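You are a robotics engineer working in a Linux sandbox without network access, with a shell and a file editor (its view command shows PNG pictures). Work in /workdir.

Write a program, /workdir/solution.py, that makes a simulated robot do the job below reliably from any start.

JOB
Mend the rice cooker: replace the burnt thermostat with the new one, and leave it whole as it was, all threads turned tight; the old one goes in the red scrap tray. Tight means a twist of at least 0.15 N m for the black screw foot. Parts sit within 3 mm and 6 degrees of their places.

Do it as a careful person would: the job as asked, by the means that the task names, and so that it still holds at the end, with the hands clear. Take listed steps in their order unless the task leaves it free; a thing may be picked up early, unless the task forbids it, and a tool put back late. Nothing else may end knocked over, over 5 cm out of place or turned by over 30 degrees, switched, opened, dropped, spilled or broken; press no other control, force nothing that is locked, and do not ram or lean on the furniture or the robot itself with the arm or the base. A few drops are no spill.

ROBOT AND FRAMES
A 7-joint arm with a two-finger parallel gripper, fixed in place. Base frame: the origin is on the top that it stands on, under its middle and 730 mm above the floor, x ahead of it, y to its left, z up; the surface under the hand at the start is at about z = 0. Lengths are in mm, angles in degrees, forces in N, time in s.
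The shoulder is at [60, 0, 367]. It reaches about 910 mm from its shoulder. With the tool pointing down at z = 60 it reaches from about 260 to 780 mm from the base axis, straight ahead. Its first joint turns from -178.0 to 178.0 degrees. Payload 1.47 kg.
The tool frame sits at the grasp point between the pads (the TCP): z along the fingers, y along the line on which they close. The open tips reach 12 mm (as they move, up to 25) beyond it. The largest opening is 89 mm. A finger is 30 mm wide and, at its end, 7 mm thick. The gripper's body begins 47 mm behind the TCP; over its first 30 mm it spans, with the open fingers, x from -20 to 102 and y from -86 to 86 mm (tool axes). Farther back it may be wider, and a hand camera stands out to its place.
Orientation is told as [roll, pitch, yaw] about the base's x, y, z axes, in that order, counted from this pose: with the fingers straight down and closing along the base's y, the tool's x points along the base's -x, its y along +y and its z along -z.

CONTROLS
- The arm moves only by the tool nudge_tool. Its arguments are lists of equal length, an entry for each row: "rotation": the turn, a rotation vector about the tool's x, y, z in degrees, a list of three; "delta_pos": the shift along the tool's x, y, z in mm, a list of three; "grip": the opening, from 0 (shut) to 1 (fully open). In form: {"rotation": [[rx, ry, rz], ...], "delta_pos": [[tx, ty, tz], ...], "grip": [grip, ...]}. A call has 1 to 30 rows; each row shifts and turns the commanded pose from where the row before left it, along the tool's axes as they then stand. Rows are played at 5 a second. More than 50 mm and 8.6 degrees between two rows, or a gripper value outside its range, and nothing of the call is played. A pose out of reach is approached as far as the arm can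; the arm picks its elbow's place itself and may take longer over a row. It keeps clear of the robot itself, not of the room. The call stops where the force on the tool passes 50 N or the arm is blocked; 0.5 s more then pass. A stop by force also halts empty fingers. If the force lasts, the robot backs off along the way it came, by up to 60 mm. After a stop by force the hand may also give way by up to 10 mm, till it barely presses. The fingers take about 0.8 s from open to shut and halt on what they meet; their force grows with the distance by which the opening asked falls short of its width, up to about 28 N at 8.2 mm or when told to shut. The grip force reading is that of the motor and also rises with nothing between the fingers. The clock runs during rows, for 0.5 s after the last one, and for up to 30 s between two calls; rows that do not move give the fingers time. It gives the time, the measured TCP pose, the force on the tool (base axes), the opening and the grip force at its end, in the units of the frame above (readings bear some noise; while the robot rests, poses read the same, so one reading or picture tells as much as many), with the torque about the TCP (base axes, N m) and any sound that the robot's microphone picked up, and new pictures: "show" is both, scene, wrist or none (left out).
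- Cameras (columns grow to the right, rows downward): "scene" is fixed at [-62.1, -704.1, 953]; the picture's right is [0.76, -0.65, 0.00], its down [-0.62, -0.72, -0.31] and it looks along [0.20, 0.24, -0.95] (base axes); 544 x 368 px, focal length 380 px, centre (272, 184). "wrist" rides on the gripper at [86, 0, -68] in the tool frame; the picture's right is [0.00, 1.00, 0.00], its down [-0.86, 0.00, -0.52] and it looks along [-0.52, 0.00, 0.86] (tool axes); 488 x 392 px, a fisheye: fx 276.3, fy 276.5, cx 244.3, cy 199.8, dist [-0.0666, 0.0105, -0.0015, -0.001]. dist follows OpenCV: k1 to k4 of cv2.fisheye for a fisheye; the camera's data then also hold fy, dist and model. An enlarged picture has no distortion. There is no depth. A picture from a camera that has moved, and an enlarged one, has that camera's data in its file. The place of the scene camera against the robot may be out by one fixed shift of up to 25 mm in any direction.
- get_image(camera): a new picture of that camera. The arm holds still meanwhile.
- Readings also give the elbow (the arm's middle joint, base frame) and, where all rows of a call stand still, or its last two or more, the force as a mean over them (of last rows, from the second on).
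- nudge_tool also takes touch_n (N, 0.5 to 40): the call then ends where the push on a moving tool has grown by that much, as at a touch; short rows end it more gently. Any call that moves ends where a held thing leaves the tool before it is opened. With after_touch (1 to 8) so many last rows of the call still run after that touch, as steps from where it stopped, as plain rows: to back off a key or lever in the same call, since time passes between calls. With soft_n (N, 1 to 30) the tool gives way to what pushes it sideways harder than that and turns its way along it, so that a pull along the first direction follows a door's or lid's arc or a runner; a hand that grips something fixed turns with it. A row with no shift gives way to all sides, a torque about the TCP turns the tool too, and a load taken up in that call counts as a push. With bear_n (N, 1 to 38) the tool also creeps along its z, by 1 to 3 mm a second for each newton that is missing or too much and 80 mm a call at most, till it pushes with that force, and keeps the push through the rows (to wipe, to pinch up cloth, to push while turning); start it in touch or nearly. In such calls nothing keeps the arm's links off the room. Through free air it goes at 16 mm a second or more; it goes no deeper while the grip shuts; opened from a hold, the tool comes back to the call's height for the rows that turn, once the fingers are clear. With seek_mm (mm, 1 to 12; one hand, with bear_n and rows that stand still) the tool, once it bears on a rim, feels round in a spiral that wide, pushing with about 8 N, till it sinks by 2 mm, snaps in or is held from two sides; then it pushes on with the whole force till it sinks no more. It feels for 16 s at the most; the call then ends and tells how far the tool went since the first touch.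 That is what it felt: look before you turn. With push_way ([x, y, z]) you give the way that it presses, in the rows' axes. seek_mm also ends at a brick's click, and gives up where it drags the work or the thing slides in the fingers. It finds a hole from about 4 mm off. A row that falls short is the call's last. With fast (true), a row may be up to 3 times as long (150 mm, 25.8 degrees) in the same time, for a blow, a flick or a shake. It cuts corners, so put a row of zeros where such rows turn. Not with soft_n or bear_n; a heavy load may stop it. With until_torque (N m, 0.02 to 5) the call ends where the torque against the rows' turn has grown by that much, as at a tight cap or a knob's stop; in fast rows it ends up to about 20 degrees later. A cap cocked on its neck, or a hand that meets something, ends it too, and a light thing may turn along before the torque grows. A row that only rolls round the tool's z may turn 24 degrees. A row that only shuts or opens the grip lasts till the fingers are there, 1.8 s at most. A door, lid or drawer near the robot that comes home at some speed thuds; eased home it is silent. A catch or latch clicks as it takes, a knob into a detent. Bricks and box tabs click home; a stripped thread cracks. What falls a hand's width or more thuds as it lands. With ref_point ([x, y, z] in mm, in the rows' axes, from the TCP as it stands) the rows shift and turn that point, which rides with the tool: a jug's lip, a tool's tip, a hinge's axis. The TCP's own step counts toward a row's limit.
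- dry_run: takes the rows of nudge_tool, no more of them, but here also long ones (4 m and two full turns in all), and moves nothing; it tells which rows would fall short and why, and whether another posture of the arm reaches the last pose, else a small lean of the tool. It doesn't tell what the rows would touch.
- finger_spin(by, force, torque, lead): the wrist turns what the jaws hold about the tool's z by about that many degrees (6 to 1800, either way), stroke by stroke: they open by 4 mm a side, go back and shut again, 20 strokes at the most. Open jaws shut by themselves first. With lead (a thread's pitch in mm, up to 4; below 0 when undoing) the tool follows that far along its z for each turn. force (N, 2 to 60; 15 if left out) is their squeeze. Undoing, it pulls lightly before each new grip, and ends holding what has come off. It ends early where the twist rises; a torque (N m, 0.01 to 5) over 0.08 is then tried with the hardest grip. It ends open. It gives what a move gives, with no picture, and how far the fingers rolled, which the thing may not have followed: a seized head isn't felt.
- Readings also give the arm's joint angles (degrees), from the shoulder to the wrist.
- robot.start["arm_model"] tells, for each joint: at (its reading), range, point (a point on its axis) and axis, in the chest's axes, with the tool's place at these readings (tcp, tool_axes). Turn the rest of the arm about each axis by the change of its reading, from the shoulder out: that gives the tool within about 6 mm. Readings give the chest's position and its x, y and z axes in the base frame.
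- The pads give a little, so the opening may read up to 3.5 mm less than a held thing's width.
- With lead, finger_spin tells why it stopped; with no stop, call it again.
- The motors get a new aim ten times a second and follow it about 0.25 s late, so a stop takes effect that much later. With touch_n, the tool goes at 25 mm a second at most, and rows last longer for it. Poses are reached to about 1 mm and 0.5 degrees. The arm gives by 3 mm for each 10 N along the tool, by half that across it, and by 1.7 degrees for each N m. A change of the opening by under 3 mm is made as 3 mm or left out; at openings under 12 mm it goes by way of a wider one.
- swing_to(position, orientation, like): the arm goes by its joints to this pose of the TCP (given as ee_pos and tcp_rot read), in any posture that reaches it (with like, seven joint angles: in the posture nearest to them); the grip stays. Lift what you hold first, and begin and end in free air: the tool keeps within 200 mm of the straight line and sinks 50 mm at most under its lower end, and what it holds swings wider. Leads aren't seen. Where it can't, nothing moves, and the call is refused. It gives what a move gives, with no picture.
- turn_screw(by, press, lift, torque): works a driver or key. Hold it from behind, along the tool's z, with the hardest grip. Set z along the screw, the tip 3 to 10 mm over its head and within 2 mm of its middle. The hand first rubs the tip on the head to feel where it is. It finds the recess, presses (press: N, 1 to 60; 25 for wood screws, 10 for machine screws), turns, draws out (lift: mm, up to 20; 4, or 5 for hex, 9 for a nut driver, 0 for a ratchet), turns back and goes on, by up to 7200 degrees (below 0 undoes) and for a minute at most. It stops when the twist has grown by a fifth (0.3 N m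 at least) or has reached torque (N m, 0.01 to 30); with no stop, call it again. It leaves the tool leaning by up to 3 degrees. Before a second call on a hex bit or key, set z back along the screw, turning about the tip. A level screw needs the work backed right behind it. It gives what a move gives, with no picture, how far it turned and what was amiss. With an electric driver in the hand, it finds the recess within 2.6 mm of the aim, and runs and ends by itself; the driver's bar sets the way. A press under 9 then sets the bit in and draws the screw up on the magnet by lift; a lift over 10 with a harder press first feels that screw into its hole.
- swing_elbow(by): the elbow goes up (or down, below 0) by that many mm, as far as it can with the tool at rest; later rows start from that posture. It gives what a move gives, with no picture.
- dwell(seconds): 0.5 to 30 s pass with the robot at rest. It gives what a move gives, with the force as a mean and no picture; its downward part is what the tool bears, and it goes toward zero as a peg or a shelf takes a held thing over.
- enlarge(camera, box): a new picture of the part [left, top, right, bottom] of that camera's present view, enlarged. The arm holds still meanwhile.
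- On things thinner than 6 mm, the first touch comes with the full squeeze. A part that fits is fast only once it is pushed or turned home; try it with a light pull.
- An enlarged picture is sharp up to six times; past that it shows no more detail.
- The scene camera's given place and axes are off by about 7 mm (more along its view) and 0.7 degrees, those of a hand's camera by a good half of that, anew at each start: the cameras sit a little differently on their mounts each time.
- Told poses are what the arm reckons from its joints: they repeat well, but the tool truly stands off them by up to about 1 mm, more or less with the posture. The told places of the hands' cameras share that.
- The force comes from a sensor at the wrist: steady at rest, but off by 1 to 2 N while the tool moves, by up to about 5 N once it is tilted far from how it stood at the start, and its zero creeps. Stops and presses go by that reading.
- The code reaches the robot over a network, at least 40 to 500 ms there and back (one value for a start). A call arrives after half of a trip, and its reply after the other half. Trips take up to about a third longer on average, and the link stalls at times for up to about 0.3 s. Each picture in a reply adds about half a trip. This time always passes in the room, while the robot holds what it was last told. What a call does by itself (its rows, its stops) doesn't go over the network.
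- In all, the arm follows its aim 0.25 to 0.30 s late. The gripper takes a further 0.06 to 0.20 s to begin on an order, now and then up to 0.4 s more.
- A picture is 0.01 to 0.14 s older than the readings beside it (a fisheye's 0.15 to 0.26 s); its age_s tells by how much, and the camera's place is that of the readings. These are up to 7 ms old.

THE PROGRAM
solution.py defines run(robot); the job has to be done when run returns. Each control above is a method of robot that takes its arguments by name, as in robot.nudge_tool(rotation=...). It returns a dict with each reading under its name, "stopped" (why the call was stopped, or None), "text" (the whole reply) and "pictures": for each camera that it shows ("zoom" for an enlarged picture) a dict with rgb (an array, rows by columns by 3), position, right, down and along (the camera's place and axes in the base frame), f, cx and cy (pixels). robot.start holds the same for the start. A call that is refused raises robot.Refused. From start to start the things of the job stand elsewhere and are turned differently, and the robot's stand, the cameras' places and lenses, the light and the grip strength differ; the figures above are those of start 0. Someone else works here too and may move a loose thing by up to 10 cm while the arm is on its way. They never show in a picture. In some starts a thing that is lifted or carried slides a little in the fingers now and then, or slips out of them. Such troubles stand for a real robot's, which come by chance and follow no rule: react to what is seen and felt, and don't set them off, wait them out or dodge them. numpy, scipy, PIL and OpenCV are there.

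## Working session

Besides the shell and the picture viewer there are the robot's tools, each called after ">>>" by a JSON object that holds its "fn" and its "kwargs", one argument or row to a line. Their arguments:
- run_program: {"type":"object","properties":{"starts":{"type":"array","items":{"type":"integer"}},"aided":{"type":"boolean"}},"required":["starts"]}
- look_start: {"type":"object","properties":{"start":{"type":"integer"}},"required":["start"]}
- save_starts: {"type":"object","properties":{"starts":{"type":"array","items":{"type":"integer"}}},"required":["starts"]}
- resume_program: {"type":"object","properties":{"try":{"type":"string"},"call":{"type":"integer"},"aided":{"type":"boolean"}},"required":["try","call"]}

Start 0 reads:
t: 0.0
ee_pos: [-21.2, -473.9, 386.5]
tcp_rot: [-0.1, 0.0, 0.0]
ft_force: [-0.1, 0.0, 0.0]
wrist_torque: [0.0, -0.02, 0.0]
grip_width: 88.7
gripper_force: 0.0
joint angles: [-98.4, 0.3, -1.3, 106.8, 0.0, 72.8, 80.3]
elbow: [51.1, -52.9, 660.3]
chest position: [0.1, 0.0, 367.0]
chest axes: [[1.0, 0.0, 0.0], [0.0, 1.0, 0.0], [0.0, 0.0, 1.0]]
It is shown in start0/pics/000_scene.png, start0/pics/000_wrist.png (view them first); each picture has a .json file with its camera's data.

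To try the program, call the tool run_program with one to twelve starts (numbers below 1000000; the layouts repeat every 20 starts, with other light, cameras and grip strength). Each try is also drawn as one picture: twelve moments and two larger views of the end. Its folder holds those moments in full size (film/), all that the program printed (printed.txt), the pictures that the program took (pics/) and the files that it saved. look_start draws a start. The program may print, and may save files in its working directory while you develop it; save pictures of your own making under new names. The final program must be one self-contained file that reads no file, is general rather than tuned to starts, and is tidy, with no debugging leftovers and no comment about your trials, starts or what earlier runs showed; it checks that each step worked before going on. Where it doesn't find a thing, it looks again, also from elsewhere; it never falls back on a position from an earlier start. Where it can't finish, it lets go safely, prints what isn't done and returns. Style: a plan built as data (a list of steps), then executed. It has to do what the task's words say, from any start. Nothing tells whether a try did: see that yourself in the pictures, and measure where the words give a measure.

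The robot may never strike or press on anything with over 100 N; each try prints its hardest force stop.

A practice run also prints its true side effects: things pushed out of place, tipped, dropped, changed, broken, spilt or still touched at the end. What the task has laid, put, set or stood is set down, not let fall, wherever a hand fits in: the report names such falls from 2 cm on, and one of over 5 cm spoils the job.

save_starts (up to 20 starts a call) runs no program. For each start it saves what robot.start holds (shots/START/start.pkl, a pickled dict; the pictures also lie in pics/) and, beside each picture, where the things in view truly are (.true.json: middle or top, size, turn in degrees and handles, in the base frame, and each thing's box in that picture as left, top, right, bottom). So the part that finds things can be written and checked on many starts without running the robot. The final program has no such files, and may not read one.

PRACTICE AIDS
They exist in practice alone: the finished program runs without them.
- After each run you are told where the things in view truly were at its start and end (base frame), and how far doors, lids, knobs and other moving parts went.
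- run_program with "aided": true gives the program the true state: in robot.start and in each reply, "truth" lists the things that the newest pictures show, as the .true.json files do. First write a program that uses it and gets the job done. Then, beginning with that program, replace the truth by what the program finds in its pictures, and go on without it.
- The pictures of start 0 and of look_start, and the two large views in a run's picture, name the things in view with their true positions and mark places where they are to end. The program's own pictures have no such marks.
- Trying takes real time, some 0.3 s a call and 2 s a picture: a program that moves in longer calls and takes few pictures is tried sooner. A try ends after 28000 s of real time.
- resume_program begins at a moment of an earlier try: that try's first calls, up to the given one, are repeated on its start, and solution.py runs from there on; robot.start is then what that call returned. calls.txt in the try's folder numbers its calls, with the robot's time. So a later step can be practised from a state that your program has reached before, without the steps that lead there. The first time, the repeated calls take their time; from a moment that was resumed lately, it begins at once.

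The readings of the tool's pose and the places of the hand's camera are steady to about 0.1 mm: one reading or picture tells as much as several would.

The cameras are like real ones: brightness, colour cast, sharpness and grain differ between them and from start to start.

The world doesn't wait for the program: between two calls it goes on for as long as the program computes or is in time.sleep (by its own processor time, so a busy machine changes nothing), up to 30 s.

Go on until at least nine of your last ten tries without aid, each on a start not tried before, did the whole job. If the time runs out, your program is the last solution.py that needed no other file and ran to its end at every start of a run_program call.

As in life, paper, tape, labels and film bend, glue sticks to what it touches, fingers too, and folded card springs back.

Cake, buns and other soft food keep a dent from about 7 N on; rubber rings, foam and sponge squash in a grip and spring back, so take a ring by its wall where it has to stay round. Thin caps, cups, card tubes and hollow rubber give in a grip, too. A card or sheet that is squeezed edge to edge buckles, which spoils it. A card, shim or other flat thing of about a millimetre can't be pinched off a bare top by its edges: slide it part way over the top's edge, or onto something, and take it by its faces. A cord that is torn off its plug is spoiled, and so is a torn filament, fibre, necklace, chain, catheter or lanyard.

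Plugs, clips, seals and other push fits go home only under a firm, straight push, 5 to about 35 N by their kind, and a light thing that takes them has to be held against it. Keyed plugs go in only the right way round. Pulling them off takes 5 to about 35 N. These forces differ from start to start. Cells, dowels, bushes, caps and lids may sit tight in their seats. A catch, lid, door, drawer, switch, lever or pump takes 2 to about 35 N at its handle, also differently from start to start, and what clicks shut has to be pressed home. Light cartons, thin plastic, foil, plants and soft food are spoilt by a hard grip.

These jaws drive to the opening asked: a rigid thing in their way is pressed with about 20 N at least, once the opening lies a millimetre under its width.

```bash
cd /workdir; ls -laR . | head -50; cat start0/pics/*.json; nproc; python3 -V; pip list 2>/dev/null | head -50
```

```text
.:
total 16
drwxr-xr-x  4 agent agent 4096 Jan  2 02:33 .
drwxr-xr-x 22 root  root  4096 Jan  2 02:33 ..
drwxr-xr-x  2 agent agent 4096 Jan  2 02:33 pics
drwxr-xr-x  3 agent agent 4096 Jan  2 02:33 start0

./pics:
total 8
drwxr-xr-x 2 agent agent 4096 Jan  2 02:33 .
drwxr-xr-x 4 agent agent 4096 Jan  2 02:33 ..

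./start0:
total 12
drwxr-xr-x 3 agent agent 4096 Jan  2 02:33 .
drwxr-xr-x 4 agent agent 4096 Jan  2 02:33 ..
drwxr-xr-x 2 agent agent 4096 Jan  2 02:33 pics

./start0/pics:
total 628
drwxr-xr-x 2 agent agent   4096 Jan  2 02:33 .
drwxr-xr-x 3 agent agent   4096 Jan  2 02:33 ..
-rw-r--r-- 1 agent agent    194 Jan  1  1970 000_scene.json
-rw-r--r-- 1 agent agent 312068 Jan  1  1970 000_scene.png
-rw-r--r-- 1 agent agent    273 Jan  1  1970 000_wrist.json
-rw-r--r-- 1 agent agent 307355 Jan  1  1970 000_wrist.png
{"position": [-62.1, -704.1, 953.0], "right": [0.762, -0.6476, 0.0], "down": [-0.6153, -0.724, -0.3118], "along": [0.2019, 0.2376, -0.9501], "f": 379.5, "cx": 272.0, "cy": 184.0, "age_s": 0.033}{"position": [-106.8, -473.7, 454.3], "right": [-0.0001, 1.0, -0.0033], "down": [0.8555, 0.0018, 0.5177], "along": [0.5177, -0.0028, -0.8555], "f": 276.3, "cx": 244.3, "cy": 199.8, "fy": 276.5, "dist": [-0.0666, 0.0105, -0.0015, -0.001], "model": "fisheye", "age_s": 0.205}2
Python 3.13.15
```

View /workdir/start0/pics/000_scene.png

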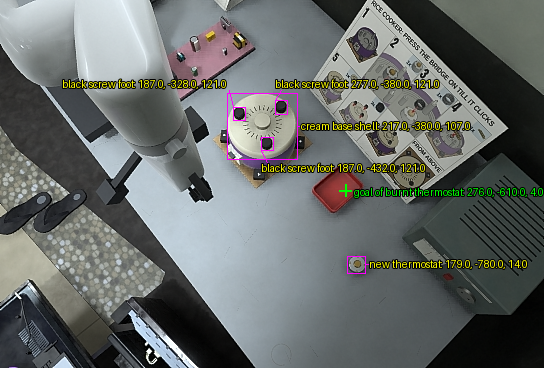

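View /workdir/start0/pics/000_wrist.png

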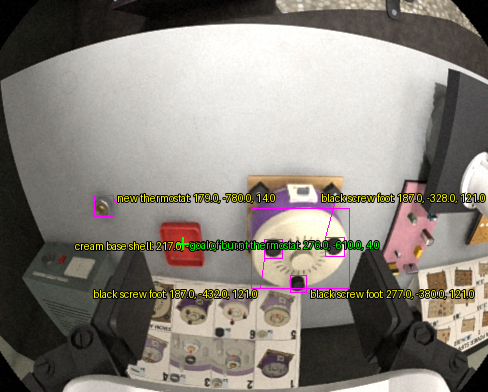

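>>> {"fn": "save_starts", "kwargs": {
  "starts": [0,1,2,3,4,5,6,7,8,9,10,11,12,13,14,15,16,17,18,19]
}}

```text
shots/0: start.pkl, pics/000_scene.true.json, pics/000_wrist.true.json
shots/1: start.pkl, pics/000_scene.true.json, pics/000_wrist.true.json
shots/2: start.pkl, pics/000_scene.true.json, pics/000_wrist.true.json
shots/3: start.pkl, pics/000_scene.true.json, pics/000_wrist.true.json
shots/4: start.pkl, pics/000_scene.true.json, pics/000_wrist.true.json
shots/5: start.pkl, pics/000_scene.true.json, pics/000_wrist.true.json
shots/6: start.pkl, pics/000_scene.true.json, pics/000_wrist.true.json
shots/7: start.pkl, pics/000_scene.true.json, pics/000_wrist.true.json
shots/8: start.pkl, pics/000_scene.true.json, pics/000_wrist.true.json
shots/9: start.pkl, pics/000_scene.true.json, pics/000_wrist.true.json
shots/10: start.pkl, pics/000_scene.true.json, pics/000_wrist.true.json
shots/11: start.pkl, pics/000_scene.true.json, pics/000_wrist.true.json
shots/12: start.pkl, pics/000_scene.true.json, pics/000_wrist.true.json
shots/13: start.pkl, pics/000_scene.true.json, pics/000_wrist.true.json
shots/14: start.pkl, pics/000_scene.true.json, pics/000_wrist.true.json
shots/15: start.pkl, pics/000_scene.true.json, pics/000_wrist.true.json
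shots/16: start.pkl, pics/000_scene.true.json, pics/000_wrist.true.json
shots/17: start.pkl, pics/000_scene.true.json, pics/000_wrist.true.json
shots/18: start.pkl, pics/000_scene.true.json, pics/000_wrist.true.json
shots/19: start.pkl, pics/000_scene.true.json, pics/000_wrist.true.json
```

```bash
cd /workdir; ls -R shots | head -30; cat shots/0/pics/*.true.json; python3 -c "
import pickle
d=pickle.load(open('shots/0/start.pkl','rb'))
for k,v in d.items():
    if k!='pictures': print(k,v)
"
```

```text
shots:
0
1
10
11
12
13
14
15
16
17
18
19
2
3
4
5
6
7
8
9

shots/0:
pics
start.pkl

shots/0/pics:
000_scene.json
000_scene.png
000_scene.true.json
{"time_s": 0.0, "things": [{"name": "new thermostat", "centre": [179.0, -780.0, 14.0], "size": [40.0, 40.0, 27.0], "yaw": -49.0, "tilt": 0, "foot_top_z": [0.0, 27.0], "box": [347, 256, 365, 273]}, {"name": "cream base shell", "centre": [217.0, -380.0, 107.0], "size": [174.0, 174.0, 37.0], "yaw": -90.0, "tilt": 0, "foot_top_z": [89.0, 126.0], "box": [227, 93, 297, 159]}, {"name": "black screw foot", "centre": [277.0, -380.0, 121.0], "size": [28.0, 28.0, 19.0], "yaw": -90.0, "tilt": 0, "foot_top_z": [112.0, 131.0], "box": [275, 100, 287, 114]}, {"name": "black screw foot", "centre": [187.0, -432.0, 121.0], "size": [28.0, 28.0, 19.0], "yaw": -90.0, "tilt": 0, "foot_top_z": [112.0, 131.0], "box": [261, 137, 273, 150]}, {"name": "black screw foot", "centre": [187.0, -328.0, 121.0], "size": [28.0, 28.0, 19.0], "yaw": -90.0, "tilt": 0, "foot_top_z": [112.0, 131.0], "box": [233, 107, 245, 120]}, {"name": "scrap tray", "top": [276.0, -610.0, 4.0], "size": [104.0, 79.0], "yaw": 1.0}]}{"time_s": 0.0, "things": [{"name": "new thermostat", "centre": [179.0, -780.0, 14.0], "size": [40.0, 40.0, 27.0], "yaw": -49.0, "tilt": 0, "foot_top_z": [0.0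, 27.0], "box": [94, 195, 113, 216]}, {"name": "cream base shell", "centre": [217.0, -380.0, 107.0], "size": [174.0, 174.0, 37.0], "yaw": -90.0, "tilt": 0, "foot_top_z": [89.0, 126.0], "box": [251, 208, 349, 288]}, {"name": "black screw foot", "centre": [277.0, -380.0, 121.0], "size": [28.0, 28.0, 19.0], "yaw": -90.0, "tilt": 0, "foot_top_z": [112.0, 131.0], "box": [290, 275, 306, 292]}, {"name": "black screw foot", "centre": [187.0, -432.0, 121.0], "size": [28.0, 28.0, 19.0], "yaw": -90.0, "tilt": 0, "foot_top_z": [112.0, 131.0], "box": [264, 239, 282, 258]}, {"name": "black screw foot", "centre": [187.0, -328.0, 121.0], "size": [28.0, 28.0, 19.0], "yaw": -90.0, "tilt": 0, "foot_top_z": [112.0, 131.0], "box": [325, 237, 344, 256]}, {"name": "scrap tray", "top": [276.0, -610.0, 4.0], "size": [104.0, 79.0], "yaw": 1.0}]}stopped None
text t: 0.0
ee_pos: [-21.2, -473.9, 386.5]
tcp_rot: [-0.1, 0.0, 0.0]
ft_force: [-0.1, 0.0, 0.0]
wrist_torque: [0.0, -0.02, 0.0]
grip_width: 88.7
gripper_force: 0.0
joint angles: [-98.4, 0.3, -1.3, 106.8, 0.0, 72.8, 80.3]
elbow: [51.1, -52.9, 660.3]
chest position: [0.1, 0.0, 367.0]
chest axes: [[1.0, 0.0, 0.0], [0.0, 1.0, 0.0], [0.0, 0.0, 1.0]]
t 0.0
ee_pos [-21.2, -473.9, 386.5]
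tcp_rot [-0.1, 0.0, 0.0]
ft_force [-0.1, 0.0, 0.0]
wrist_torque [0.0, -0.02, 0.0]
grip_width 88.7
gripper_force 0.0
joint angles [-98.4, 0.3, -1.3, 106.8, 0.0, 72.8, 80.3]
elbow [51.1, -52.9, 660.3]
chest position [0.1, 0.0, 367.0]
chest axes [[1.0, 0.0, 0.0], [0.0, 1.0, 0.0], [0.0, 0.0, 1.0]]
arm_model {'at': [-98.39, 0.31, -1.34, 106.78, -0.01, 72.81, 80.28], 'range': [[-175.0, 175.0], [-116.0, 118.0], [-175.0, 175.0], [-3.0, 181.0], [-175.0, 175.0], [-95.0, 178.0], [-175.0, 175.0]], 'point': [[60.0, 0.0, 0.0], [60.0, 0.0, 0.0], [59.8, -1.6, 293.0], [50.9, -53.3, 292.7], [-8.2, -398.4, 266.2], [-8.2, -398.4, 266.2], [-21.1, -473.5, 169.3]], 'axis': [[0.0, 0.0, 1.0], [0.9893, -0.1459, 0.0], [-0.0008, -0.0054, 1.0], [0.9856, -0.1689, -0.0001], [-0.1615, -0.9421, -0.2938], [0.9856, -0.1688, -0.0003], [-0.0006, -0.0018, -1.0]], 'slides': [False, False, False, False, False, False, False], 'tcp': [-21.2, -473.8, 19.5], 'tool_axes': [[-1.0, -0.0001, 0.0006], [-0.0001, 1.0, -0.0018], [-0.0006, -0.0018, -1.0]]}
```

```bash
cd /workdir; python3 -c "
import json,pickle
for s in range(20):
    d=pickle.load(open(f'shots/{s}/start.pkl','rb'))
    print(s,d['ee_pos'],d['tcp_rot'],d['joint angles'], d['pictures']['scene']['position'], d['pictures']['scene']['along'],d['pictures']['scene']['f'])
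    t=json.load(open(f'shots/{s}/pics/000_scene.true.json'))
    for x in t['things']: print('    ',x['name'],x.get('centre',x.get('top')),x['size'],x['yaw'])
"
python3 -c "
from PIL import Image
for cam in ['scene','wrist']:
  for h in range(2):
    ims=[Image.open(f'/workdir/shots/{s}/pics/000_{cam}.png') for s in range(h*10,h*10+10)]
    w,hh=ims[0].size
    M=Image.new('RGB',(w*4,hh*3))
    for i,im in enumerate(ims): M.paste(im,((i%4)*w,(i//4)*hh))
    M.save(f'/tmp/m_{cam}{h}.png')
"
```

```text
0 [-21.2, -473.9, 386.5] [-0.1, 0.0, 0.0] [-98.4, 0.3, -1.3, 106.8, 0.0, 72.8, 80.3] [ -62.1 -704.1  953. ] [ 0.2019  0.2376 -0.9501] 379.5
     new thermostat [179.0, -780.0, 14.0] [40.0, 40.0, 27.0] -49.0
     cream base shell [217.0, -380.0, 107.0] [174.0, 174.0, 37.0] -90.0
     black screw foot [277.0, -380.0, 121.0] [28.0, 28.0, 19.0] -90.0
     black screw foot [187.0, -432.0, 121.0] [28.0, 28.0, 19.0] -90.0
     black screw foot [187.0, -328.0, 121.0] [28.0, 28.0, 19.0] -90.0
     scrap tray [276.0, -610.0, 4.0] [104.0, 79.0] 1.0
1 [329.4, 310.5, 333.6] [0.0, 0.0, 0.0] [42.8, -11.4, 5.9, 127.9, 1.3, 63.3, -132.0] [629.7 -41.3 987.5] [-0.062   0.1725 -0.9831] 364.0
     new thermostat [719.0, 57.0, 14.0] [40.0, 40.0, 27.0] -44.0
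     cream base shell [480.0, 217.0, 107.0] [174.0, 174.0, 37.0] 0.0
     black screw foot [480.0, 277.0, 121.0] [28.0, 28.0, 19.0] 0.0
     black screw foot [532.0, 187.0, 121.0] [28.0, 28.0, 19.0] 0.0
     black screw foot [428.0, 187.0, 121.0] [28.0, 28.0, 19.0] 0.0
     scrap tray [824.0, 143.0, 4.0] [104.0, 79.0] 174.0
     black round capacitor [202.0, 309.0, 22.0] [12.0, 12.0, 24.0] 0.0
     large yellow transformer [202.0, 363.0, 27.0] [35.0, 32.0, 34.0] 180.0
     green round capacitor [202.0, 201.0, 25.0] [16.0, 16.0, 30.0] 180.0
     large brown capacitor [134.0, 255.0, 32.0] [25.0, 25.0, 44.0] 90.0
     finned heat sink [134.0, 364.0, 28.0] [40.0, 15.0, 36.0] 0.0
     yellow block capacitor [134.0, 309.0, 22.0] [26.0, 12.0, 24.0] 90.0
     short white header [202.0, 147.0, 18.0] [14.0, 10.0, 16.0] 0.0
     small teal transformer [134.0, 201.0, 22.0] [21.0, 20.0, 24.0] 0.0
     black round capacitor [134.0, 147.0, 22.0] [12.0, 12.0, 24.0] 90.0
2 [215.1, -474.9, 361.0] [0.0, 0.0, -0.1] [-70.7, 4.5, -1.2, 105.9, 0.1, 69.5, 108.1] [  -5.3 -958.8  690.9] [ 0.2738  0.7154 -0.6428] 379.3
     new thermostat [411.0, -354.0, 14.0] [40.0, 40.0, 27.0] -77.0
     cream base shell [267.0, -230.0, 107.0] [174.0, 174.0, 37.0] -90.0
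     black screw foot [327.0, -230.0, 121.0] [28.0, 28.0, 19.0] -90.0
     black screw foot [237.0, -282.0, 121.0] [28.0, 28.0, 19.0] -90.0
     black screw foot [237.0, -178.0, 121.0] [28.0, 28.0, 19.0] -90.0
     scrap tray [231.0, -591.0, 4.0] [104.0, 79.0] -8.0
     red scrap tray [231.0, -591.0, 13.0] [110.0, 85.0, 25.0] -8.0
3 [458.6, 63.4, 318.4] [0.0, 0.0, 0.0] [88.7, -39.2, -67.3, 128.7, -37.6, 72.9, -140.1] [ 273.8 -416.7  905. ] [ 0.2768  0.253  -0.927 ] 505.5
     new thermostat [579.0, -288.0, 14.0] [40.0, 40.0, 27.0] 42.0
     cream base shell [493.0, -115.0, 107.0] [174.0, 174.0, 37.0] -45.0
     black screw foot [535.0, -73.0, 121.0] [28.0, 28.0, 19.0] -45.0
     black screw foot [508.0, -173.0, 121.0] [28.0, 28.0, 19.0] -45.0
     black screw foot [435.0, -100.0, 121.0] [28.0, 28.0, 19.0] -45.0
     scrap tray [710.0, -263.0, 4.0] [104.0, 79.0] 173.0
     large yellow transformer [399.0, 185.0, 27.0] [35.0, 32.0, 34.0] 135.0
     black round capacitor [361.0, 146.0, 22.0] [12.0, 12.0, 24.0] -45.0
     green round capacitor [285.0, 70.0, 25.0] [16.0, 16.0, 30.0] 135.0
     large brown capacitor [275.0, 156.0, 32.0] [25.0, 25.0, 44.0] 45.0
     finned heat sink [352.0, 234.0, 28.0] [40.0, 15.0, 36.0] -45.0
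     yellow block capacitor [313.0, 195.0, 22.0] [26.0, 12.0, 24.0] 45.0
     short white header [247.0, 32.0, 18.0] [14.0, 10.0, 16.0] -45.0
     small teal transformer [237.0, 118.0, 22.0] [21.0, 20.0, 24.0] -45.0
     black round capacitor [199.0, 80.0, 22.0] [12.0, 12.0, 24.0] 45.0
     rice cooker leaflet [776.0, -30.0, 133.0] [420.0, 193.0, 265.0] -50.0
4 [-85.6, -398.1, 318.6] [0.0, -0.2, -0.1] [-115.4, -8.0, 4.9, 127.1, 1.0, 61.0, 69.2] [  22.2 -659.8  952. ] [ 0.205   0.2808 -0.9376] 442.6
     new thermostat [134.0, -578.0, 14.0] [40.0, 40.0, 27.0] -134.0
     cream base shell [267.0, -330.0, 107.0] [174.0, 174.0, 37.0] -90.0
     black screw foot [327.0, -330.0, 121.0] [28.0, 28.0, 19.0] -90.0
     black screw foot [237.0, -382.0, 121.0] [28.0, 28.0, 19.0] -90.0
     black screw foot [237.0, -278.0, 121.0] [28.0, 28.0, 19.0] -90.0
     scrap tray [280.0, -543.0, 4.0] [104.0, 79.0] -19.0
5 [-104.9, -486.4, 391.6] [0.0, 0.0, 0.0] [-106.5, 6.8, -2.3, 98.1, 0.3, 75.1, 71.1] [ -74.2 -545.8  979.3] [ 0.2524  0.1903 -0.9487] 492.4
     new thermostat [191.0, -554.0, 14.0] [40.0, 40.0, 27.0] 142.0
     cream base shell [217.0, -280.0, 107.0] [174.0, 174.0, 37.0] -90.0
     black screw foot [277.0, -280.0, 121.0] [28.0, 28.0, 19.0] -90.0
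     black screw foot [187.0, -332.0, 121.0] [28.0, 28.0, 19.0] -90.0
     black screw foot [187.0, -228.0, 121.0] [28.0, 28.0, 19.0] -90.0
     scrap tray [80.0, -435.0, 4.0] [104.0, 79.0] 58.0
     red scrap tray [80.0, -435.0, 13.0] [110.0, 85.0, 25.0] 58.0
6 [129.7, -498.4, 393.2] [0.0, 0.0, 0.0] [-81.5, 4.7, -0.5, 100.4, 0.0, 74.9, 98.0] [  33.8 -816.4  940.6] [ 0.1675  0.3191 -0.9328] 380.9
     new thermostat [130.0, -515.0, 14.0] [40.0, 40.0, 27.0] -5.0
     cream base shell [267.0, -380.0, 107.0] [174.0, 174.0, 37.0] -90.0
     black screw foot [327.0, -380.0, 121.0] [28.0, 28.0, 19.0] -90.0
     black screw foot [237.0, -432.0, 121.0] [28.0, 28.0, 19.0] -90.0
     black screw foot [237.0, -328.0, 121.0] [28.0, 28.0, 19.0] -90.0
     scrap tray [107.0, -722.0, 4.0] [104.0, 79.0] -5.0
     red scrap tray [107.0, -722.0, 13.0] [110.0, 85.0, 25.0] -5.0
7 [-96.1, -432.8, 370.4] [-0.1, 0.1, 0.0] [-109.7, -3.4, -0.1, 113.6, -0.1, 69.6, 70.2] [ -48.4 -513.5  982.4] [ 0.173   0.0118 -0.9849] 462.1
     new thermostat [271.0, -550.0, 14.0] [40.0, 40.0, 27.0] -48.0
     cream base shell [217.0, -380.0, 107.0] [174.0, 174.0, 37.0] -90.0
     black screw foot [277.0, -380.0, 121.0] [28.0, 28.0, 19.0] -90.0
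     black screw foot [187.0, -432.0, 121.0] [28.0, 28.0, 19.0] -90.0
     black screw foot [187.0, -328.0, 121.0] [28.0, 28.0, 19.0] -90.0
     scrap tray [104.0, -657.0, 4.0] [104.0, 79.0] 13.0
8 [451.1, -104.3, 347.0] [0.0, 0.0, 0.0] [-102.0, -50.4, 65.7, 123.8, 44.9, 84.8, 127.4] [-289.2 -388.  1288. ] [ 0.39    0.0786 -0.9174] 505.5
     new thermostat [282.0, -475.0, 14.0] [40.0, 40.0, 27.0] 19.0
     cream base shell [217.0, -280.0, 107.0] [174.0, 174.0, 37.0] -90.0
     metal bridge [217.0, -280.0, 103.0] [92.0, 18.0, 9.0] -90.0
     black screw foot [277.0, -280.0, 121.0] [28.0, 28.0, 19.0] -90.0
     black screw foot [187.0, -332.0, 121.0] [28.0, 28.0, 19.0] -90.0
     black screw foot [187.0, -228.0, 121.0] [28.0, 28.0, 19.0] -90.0
     burnt thermostat [217.0, -280.0, 78.0] [40.0, 40.0, 27.0] -90.0
     scrap tray [91.0, -484.0, 4.0] [104.0, 79.0] -93.0
     large yellow transformer [363.0, -2.0, 27.0] [35.0, 32.0, 34.0] 90.0
     rice cooker leaflet [475.0, -342.0, 133.0] [420.0, 193.0, 265.0] -103.0
     black round capacitor [309.0, -2.0, 22.0] [12.0, 12.0, 24.0] -90.0
     finned heat sink [365.0, 66.0, 28.0] [40.0, 15.0, 36.0] -90.0
     yellow block capacitor [309.0, 66.0, 22.0] [26.0, 12.0, 24.0] 0.0
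     large brown capacitor [255.0, 66.0, 32.0] [25.0, 25.0, 44.0] 0.0
     green round capacitor [201.0, -2.0, 25.0] [16.0, 16.0, 30.0] 90.0
     small teal transformer [201.0, 66.0, 22.0] [21.0, 20.0, 24.0] -90.0
9 [444.3, -188.0, 372.0] [-0.1, 0.0, 0.0] [-62.3, -11.5, 33.5, 119.7, 6.7, 70.1, 148.4] [  -5.1 -244.3 1007.6] [ 0.2401 -0.2374 -0.9413] 443.0
     new thermostat [112.0, -662.0, 14.0] [40.0, 40.0, 27.0] 66.0
     cream base shell [267.0, -330.0, 107.0] [174.0, 174.0, 37.0] -90.0
     metal bridge [267.0, -330.0, 103.0] [92.0, 18.0, 9.0] -90.0
     black screw foot [327.0, -330.0, 121.0] [28.0, 28.0, 19.0] -90.0
     black screw foot [237.0, -382.0, 121.0] [28.0, 28.0, 19.0] -90.0
     black screw foot [237.0, -278.0, 121.0] [28.0, 28.0, 19.0] -90.0
     scrap tray [166.0, -512.0, 4.0] [104.0, 79.0] -42.0
     large yellow transformer [413.0, -52.0, 27.0] [35.0, 32.0, 34.0] 90.0
     black round capacitor [359.0, -52.0, 22.0] [12.0, 12.0, 24.0] -90.0
     finned heat sink [415.0, 16.0, 28.0] [40.0, 15.0, 36.0] -90.0
     rice cooker leaflet [535.0, -459.0, 133.0] [420.0, 193.0, 265.0] -86.0
     yellow block capacitor [359.0, 16.0, 22.0] [26.0, 12.0, 24.0] 0.0
     green round capacitor [251.0, -52.0, 25.0] [16.0, 16.0, 30.0] 90.0
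     large brown capacitor [305.0, 16.0, 32.0] [25.0, 25.0, 44.0] 0.0
     small teal transformer [251.0, 16.0, 22.0] [21.0, 20.0, 24.0] -90.0
10 [175.4, 373.7, 359.4] [0.1, 0.0, -0.1] [65.9, -16.4, 6.2, 128.3, 2.0, 67.9, -108.8] [ 551.1 -263.3 1339.5] [ 0.019   0.2951 -0.9553] 505.5
     new thermostat [683.0, 102.0, 14.0] [40.0, 40.0, 27.0] 88.0
     cream base shell [480.0, 217.0, 107.0] [174.0, 174.0, 37.0] 0.0
     black screw foot [480.0, 277.0, 121.0] [28.0, 28.0, 19.0] 0.0
     black screw foot [532.0, 187.0, 121.0] [28.0, 28.0, 19.0] 0.0
     black screw foot [428.0, 187.0, 121.0] [28.0, 28.0, 19.0] 0.0
     scrap tray [677.0, 227.0, 4.0] [104.0, 79.0] 41.0
     finned heat sink [134.0, 364.0, 28.0] [40.0, 15.0, 36.0] 0.0
     large yellow transformer [202.0, 363.0, 27.0] [35.0, 32.0, 34.0] 180.0
     black round capacitor [202.0, 309.0, 22.0] [12.0, 12.0, 24.0] 0.0
     yellow block capacitor [134.0, 309.0, 22.0] [26.0, 12.0, 24.0] 90.0
     large brown capacitor [134.0, 255.0, 32.0] [25.0, 25.0, 44.0] 90.0
     green round capacitor [202.0, 201.0, 25.0] [16.0, 16.0, 30.0] 180.0
     small teal transformer [134.0, 201.0, 22.0] [21.0, 20.0, 24.0] 0.0
     short white header [202.0, 147.0, 18.0] [14.0, 10.0, 16.0] 0.0
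     power board leaflet [-135.0, 504.0, 133.0] [420.0, 193.0, 265.0] 0.0
11 [260.8, 458.7, 324.6] [0.0, 0.0, 0.0] [60.6, 6.1, 6.0, 110.1, -0.7, 63.8, -113.1] [310.4 370.6 992. ] [ 0.2131 -0.2259 -0.9506] 505.5
     new thermostat [382.0, 35.0, 14.0] [40.0, 40.0, 27.0] 142.0
     cream base shell [592.0, 214.0, 107.0] [174.0, 174.0, 37.0] -135.0
     black screw foot [634.0, 172.0, 121.0] [28.0, 28.0, 19.0] -135.0
     black screw foot [534.0, 199.0, 121.0] [28.0, 28.0, 19.0] -135.0
     black screw foot [607.0, 272.0, 121.0] [28.0, 28.0, 19.0] -135.0
     scrap tray [561.0, 40.0, 4.0] [104.0, 79.0] 130.0
12 [418.4, 198.1, 329.4] [0.0, 0.0, 0.0] [60.2, -13.2, -29.2, 128.6, -7.2, 63.0, -145.2] [ 251.3 -358.7  986.7] [ 0.0815  0.1689 -0.9823] 393.0
     new thermostat [461.0, -186.0, 14.0] [40.0, 40.0, 27.0] -60.0
     cream base shell [351.0, -44.0, 107.0] [174.0, 174.0, 37.0] -45.0
     black screw foot [394.0, -2.0, 121.0] [28.0, 28.0, 19.0] -45.0
     black screw foot [367.0, -102.0, 121.0] [28.0, 28.0, 19.0] -45.0
     black screw foot [293.0, -29.0, 121.0] [28.0, 28.0, 19.0] -45.0
     burnt thermostat [351.0, -44.0, 78.0] [40.0, 40.0, 27.0] -45.0
     scrap tray [397.0, -306.0, 4.0] [104.0, 79.0] -46.0
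     rice cooker leaflet [565.0, 95.0, 133.0] [420.0, 193.0, 265.0] -38.0
     large yellow transformer [258.0, 255.0, 27.0] [35.0, 32.0, 34.0] 135.0
     black round capacitor [220.0, 217.0, 22.0] [12.0, 12.0, 24.0] -45.0
     finned heat sink [211.0, 304.0, 28.0] [40.0, 15.0, 36.0] -45.0
     yellow block capacitor [172.0, 265.0, 22.0] [26.0, 12.0, 24.0] 45.0
     large brown capacitor [134.0, 227.0, 32.0] [25.0, 25.0, 44.0] 45.0
     green round capacitor [144.0, 141.0, 25.0] [16.0, 16.0, 30.0] 135.0
13 [382.9, 248.6, 386.7] [0.1, 0.0, 0.0] [45.8, -13.9, -7.3, 121.5, -1.8, 72.2, -140.8] [ 550.1  -39.4 1007.7] [ 0.0656  0.2178 -0.9738] 402.3
     new thermostat [601.0, 93.0, 14.0] [40.0, 40.0, 27.0] 26.0
     cream base shell [530.0, 267.0, 107.0] [174.0, 174.0, 37.0] 0.0
     black screw foot [530.0, 327.0, 121.0] [28.0, 28.0, 19.0] 0.0
     black screw foot [582.0, 237.0, 121.0] [28.0, 28.0, 19.0] 0.0
     black screw foot [478.0, 237.0, 121.0] [28.0, 28.0, 19.0] 0.0
     scrap tray [718.0, 102.0, 4.0] [104.0, 79.0] 23.0
     green round capacitor [252.0, 251.0, 25.0] [16.0, 16.0, 30.0] 180.0
     short white header [252.0, 197.0, 18.0] [14.0, 10.0, 16.0] 0.0
     black round capacitor [252.0, 359.0, 22.0] [12.0, 12.0, 24.0] 0.0
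     large brown capacitor [184.0, 305.0, 32.0] [25.0, 25.0, 44.0] 90.0
     small teal transformer [184.0, 251.0, 22.0] [21.0, 20.0, 24.0] 0.0
     large yellow transformer [252.0, 413.0, 27.0] [35.0, 32.0, 34.0] 180.0
     black round capacitor [184.0, 197.0, 22.0] [12.0, 12.0, 24.0] 90.0
     yellow block capacitor [184.0, 359.0, 22.0] [26.0, 12.0, 24.0] 90.0
     finned heat sink [184.0, 414.0, 28.0] [40.0, 15.0, 36.0] 0.0
14 [306.5, -311.0, 310.3] [0.0, 0.0, 0.0] [-57.1, -12.8, 5.2, 133.3, 1.3, 59.5, 127.3] [ -93.1 -671.2  954.3] [ 0.297  0.229 -0.927] 425.6
     new thermostat [78.0, -542.0, 14.0] [40.0, 40.0, 27.0] -18.0
     cream base shell [267.0, -380.0, 107.0] [174.0, 174.0, 37.0] -90.0
     metal bridge [267.0, -380.0, 103.0] [92.0, 18.0, 9.0] -90.0
     black screw foot [327.0, -380.0, 121.0] [28.0, 28.0, 19.0] -90.0
     black screw foot [237.0, -432.0, 121.0] [28.0, 28.0, 19.0] -90.0
     black screw foot [237.0, -328.0, 121.0] [28.0, 28.0, 19.0] -90.0
     scrap tray [247.0, -567.0, 4.0] [104.0, 79.0] -129.0
     green round capacitor [251.0, -102.0, 25.0] [16.0, 16.0, 30.0] 90.0
     black round capacitor [359.0, -102.0, 22.0] [12.0, 12.0, 24.0] -90.0
     rice cooker leaflet [504.0, -524.0, 133.0] [420.0, 193.0, 265.0] -93.0
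     large yellow transformer [413.0, -102.0, 27.0] [35.0, 32.0, 34.0] 90.0
     short white header [197.0, -102.0, 18.0] [14.0, 10.0, 16.0] -90.0
     large brown capacitor [305.0, -34.0, 32.0] [25.0, 25.0, 44.0] 0.0
     red scrap tray [247.0, -567.0, 13.0] [110.0, 85.0, 25.0] -129.0
     yellow block capacitor [359.0, -34.0, 22.0] [26.0, 12.0, 24.0] 0.0
     small teal transformer [251.0, -34.0, 22.0] [21.0, 20.0, 24.0] -90.0
15 [459.4, -60.5, 322.2] [0.0, 0.0, 0.1] [-96.4, -52.5, 68.1, 126.7, 47.9, 82.7, 132.1] [ 827.3 -158.9 1262.3] [-0.255   0.2875 -0.9232] 505.5
     new thermostat [631.0, 147.0, 14.0] [40.0, 40.0, 27.0] 47.0
     cream base shell [430.0, 267.0, 107.0] [174.0, 174.0, 37.0] 0.0
     black screw foot [430.0, 327.0, 121.0] [28.0, 28.0, 19.0] 0.0
     black screw foot [482.0, 237.0, 121.0] [28.0, 28.0, 19.0] 0.0
     black screw foot [378.0, 237.0, 121.0] [28.0, 28.0, 19.0] 0.0
     scrap tray [686.0, 291.0, 4.0] [104.0, 79.0] 179.0
16 [324.0, -306.2, 382.8] [0.0, 0.0, 0.1] [-55.4, -14.3, 5.6, 122.6, 1.4, 71.6, 129.5] [ -52.5 -284.4  980.1] [ 0.2131 -0.1793 -0.9604] 426.0
     new thermostat [113.0, -548.0, 14.0] [40.0, 40.0, 27.0] 82.0
     cream base shell [217.0, -280.0, 107.0] [174.0, 174.0, 37.0] -90.0
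     black screw foot [277.0, -280.0, 121.0] [28.0, 28.0, 19.0] -90.0
     black screw foot [187.0, -332.0, 121.0] [28.0, 28.0, 19.0] -90.0
     black screw foot [187.0, -228.0, 121.0] [28.0, 28.0, 19.0] -90.0
     scrap tray [232.0, -457.0, 4.0] [104.0, 79.0] -176.0
     rice cooker leaflet [524.0, -413.0, 133.0] [420.0, 193.0, 265.0] -89.0
     red scrap tray [232.0, -457.0, 13.0] [110.0, 85.0, 25.0] -176.0
17 [178.3, -465.5, 402.6] [-0.1, 0.0, 0.0] [-74.8, 0.0, -0.9, 104.5, -0.1, 75.4, 104.3] [-508.6  279.4  807.1] [ 0.5331 -0.6803 -0.503 ] 505.5
     new thermostat [62.0, -666.0, 14.0] [40.0, 40.0, 27.0] 174.0
     cream base shell [267.0, -380.0, 107.0] [174.0, 174.0, 37.0] -90.0
     black screw foot [327.0, -380.0, 121.0] [28.0, 28.0, 19.0] -90.0
     black screw foot [237.0, -432.0, 121.0] [28.0, 28.0, 19.0] -90.0
     black screw foot [237.0, -328.0, 121.0] [28.0, 28.0, 19.0] -90.0
     scrap tray [355.0, -536.0, 4.0] [104.0, 79.0] 36.0
     red scrap tray [355.0, -536.0, 13.0] [110.0, 85.0, 25.0] 36.0
18 [440.7, -141.7, 328.2] [0.0, 0.0, 0.0] [-58.5, -14.9, 35.4, 129.3, 9.6, 63.2, 151.6] [  34.9 -280.4 1008.9] [ 0.1347 -0.055  -0.9894] 404.2
     new thermostat [64.0, -416.0, 14.0] [40.0, 40.0, 27.0] -151.0
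     cream base shell [267.0, -230.0, 107.0] [174.0, 174.0, 37.0] -90.0
     metal bridge [267.0, -230.0, 103.0] [92.0, 18.0, 9.0] -90.0
     black screw foot [327.0, -230.0, 121.0] [28.0, 28.0, 19.0] -90.0
     black screw foot [237.0, -282.0, 121.0] [28.0, 28.0, 19.0] -90.0
     black screw foot [237.0, -178.0, 121.0] [28.0, 28.0, 19.0] -90.0
     scrap tray [238.0, -541.0, 4.0] [104.0, 79.0] -20.0
     large yellow transformer [413.0, 48.0, 27.0] [35.0, 32.0, 34.0] 90.0
     rice cooker leaflet [530.0, -401.0, 133.0] [420.0, 193.0, 265.0] -102.0
     black round capacitor [359.0, 48.0, 22.0] [12.0, 12.0, 24.0] -90.0
     finned heat sink [415.0, 116.0, 28.0] [40.0, 15.0, 36.0] -90.0
     green round capacitor [251.0, 48.0, 25.0] [16.0, 16.0, 30.0] 90.0
     yellow block capacitor [359.0, 116.0, 22.0] [26.0, 12.0, 24.0] 0.0
     large brown capacitor [305.0, 116.0, 32.0] [25.0, 25.0, 44.0] 0.0
     short white header [197.0, 48.0, 18.0] [14.0, 10.0, 16.0] -90.0
     small teal transformer [251.0, 116.0, 22.0] [21.0, 20.0, 24.0] -90.0
19 [445.0, -183.3, 338.6] [0.0, 0.0, 0.1] [-50.1, -9.4, 23.4, 124.3, 4.1, 64.3, 151.1] [ 620.1 -865.5  779.6] [-0.1122  0.6651 -0.7383] 435.3
     new thermostat [657.0, -505.0, 14.0] [40.0, 40.0, 27.0] -131.0
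     cream base shell [493.0, -186.0, 107.0] [174.0, 174.0, 37.0] -45.0
     black screw foot [535.0, -143.0, 121.0] [28.0, 28.0, 19.0] -45.0
     black screw foot [508.0, -244.0, 121.0] [28.0, 28.0, 19.0] -45.0
     black screw foot [435.0, -170.0, 121.0] [28.0, 28.0, 19.0] -45.0
     scrap tray [509.0, -380.0, 4.0] [104.0, 79.0] 127.0
     red scrap tray [509.0, -380.0, 13.0] [110.0, 85.0, 25.0] 127.0
     green round capacitor [285.0, -1.0, 25.0] [16.0, 16.0, 30.0] 135.0
     short white header [247.0, -39.0, 18.0] [14.0, 10.0, 16.0] -45.0
     black round capacitor [361.0, 76.0, 22.0] [12.0, 12.0, 24.0] -45.0
     large yellow transformer [399.0, 114.0, 27.0] [35.0, 32.0, 34.0] 135.0
     large brown capacitor [275.0, 86.0, 32.0] [25.0, 25.0, 44.0] 45.0
     small teal transformer [237.0, 47.0, 22.0] [21.0, 20.0, 24.0] -45.0
     black round capacitor [199.0, 9.0, 22.0] [12.0, 12.0, 24.0] 45.0
```

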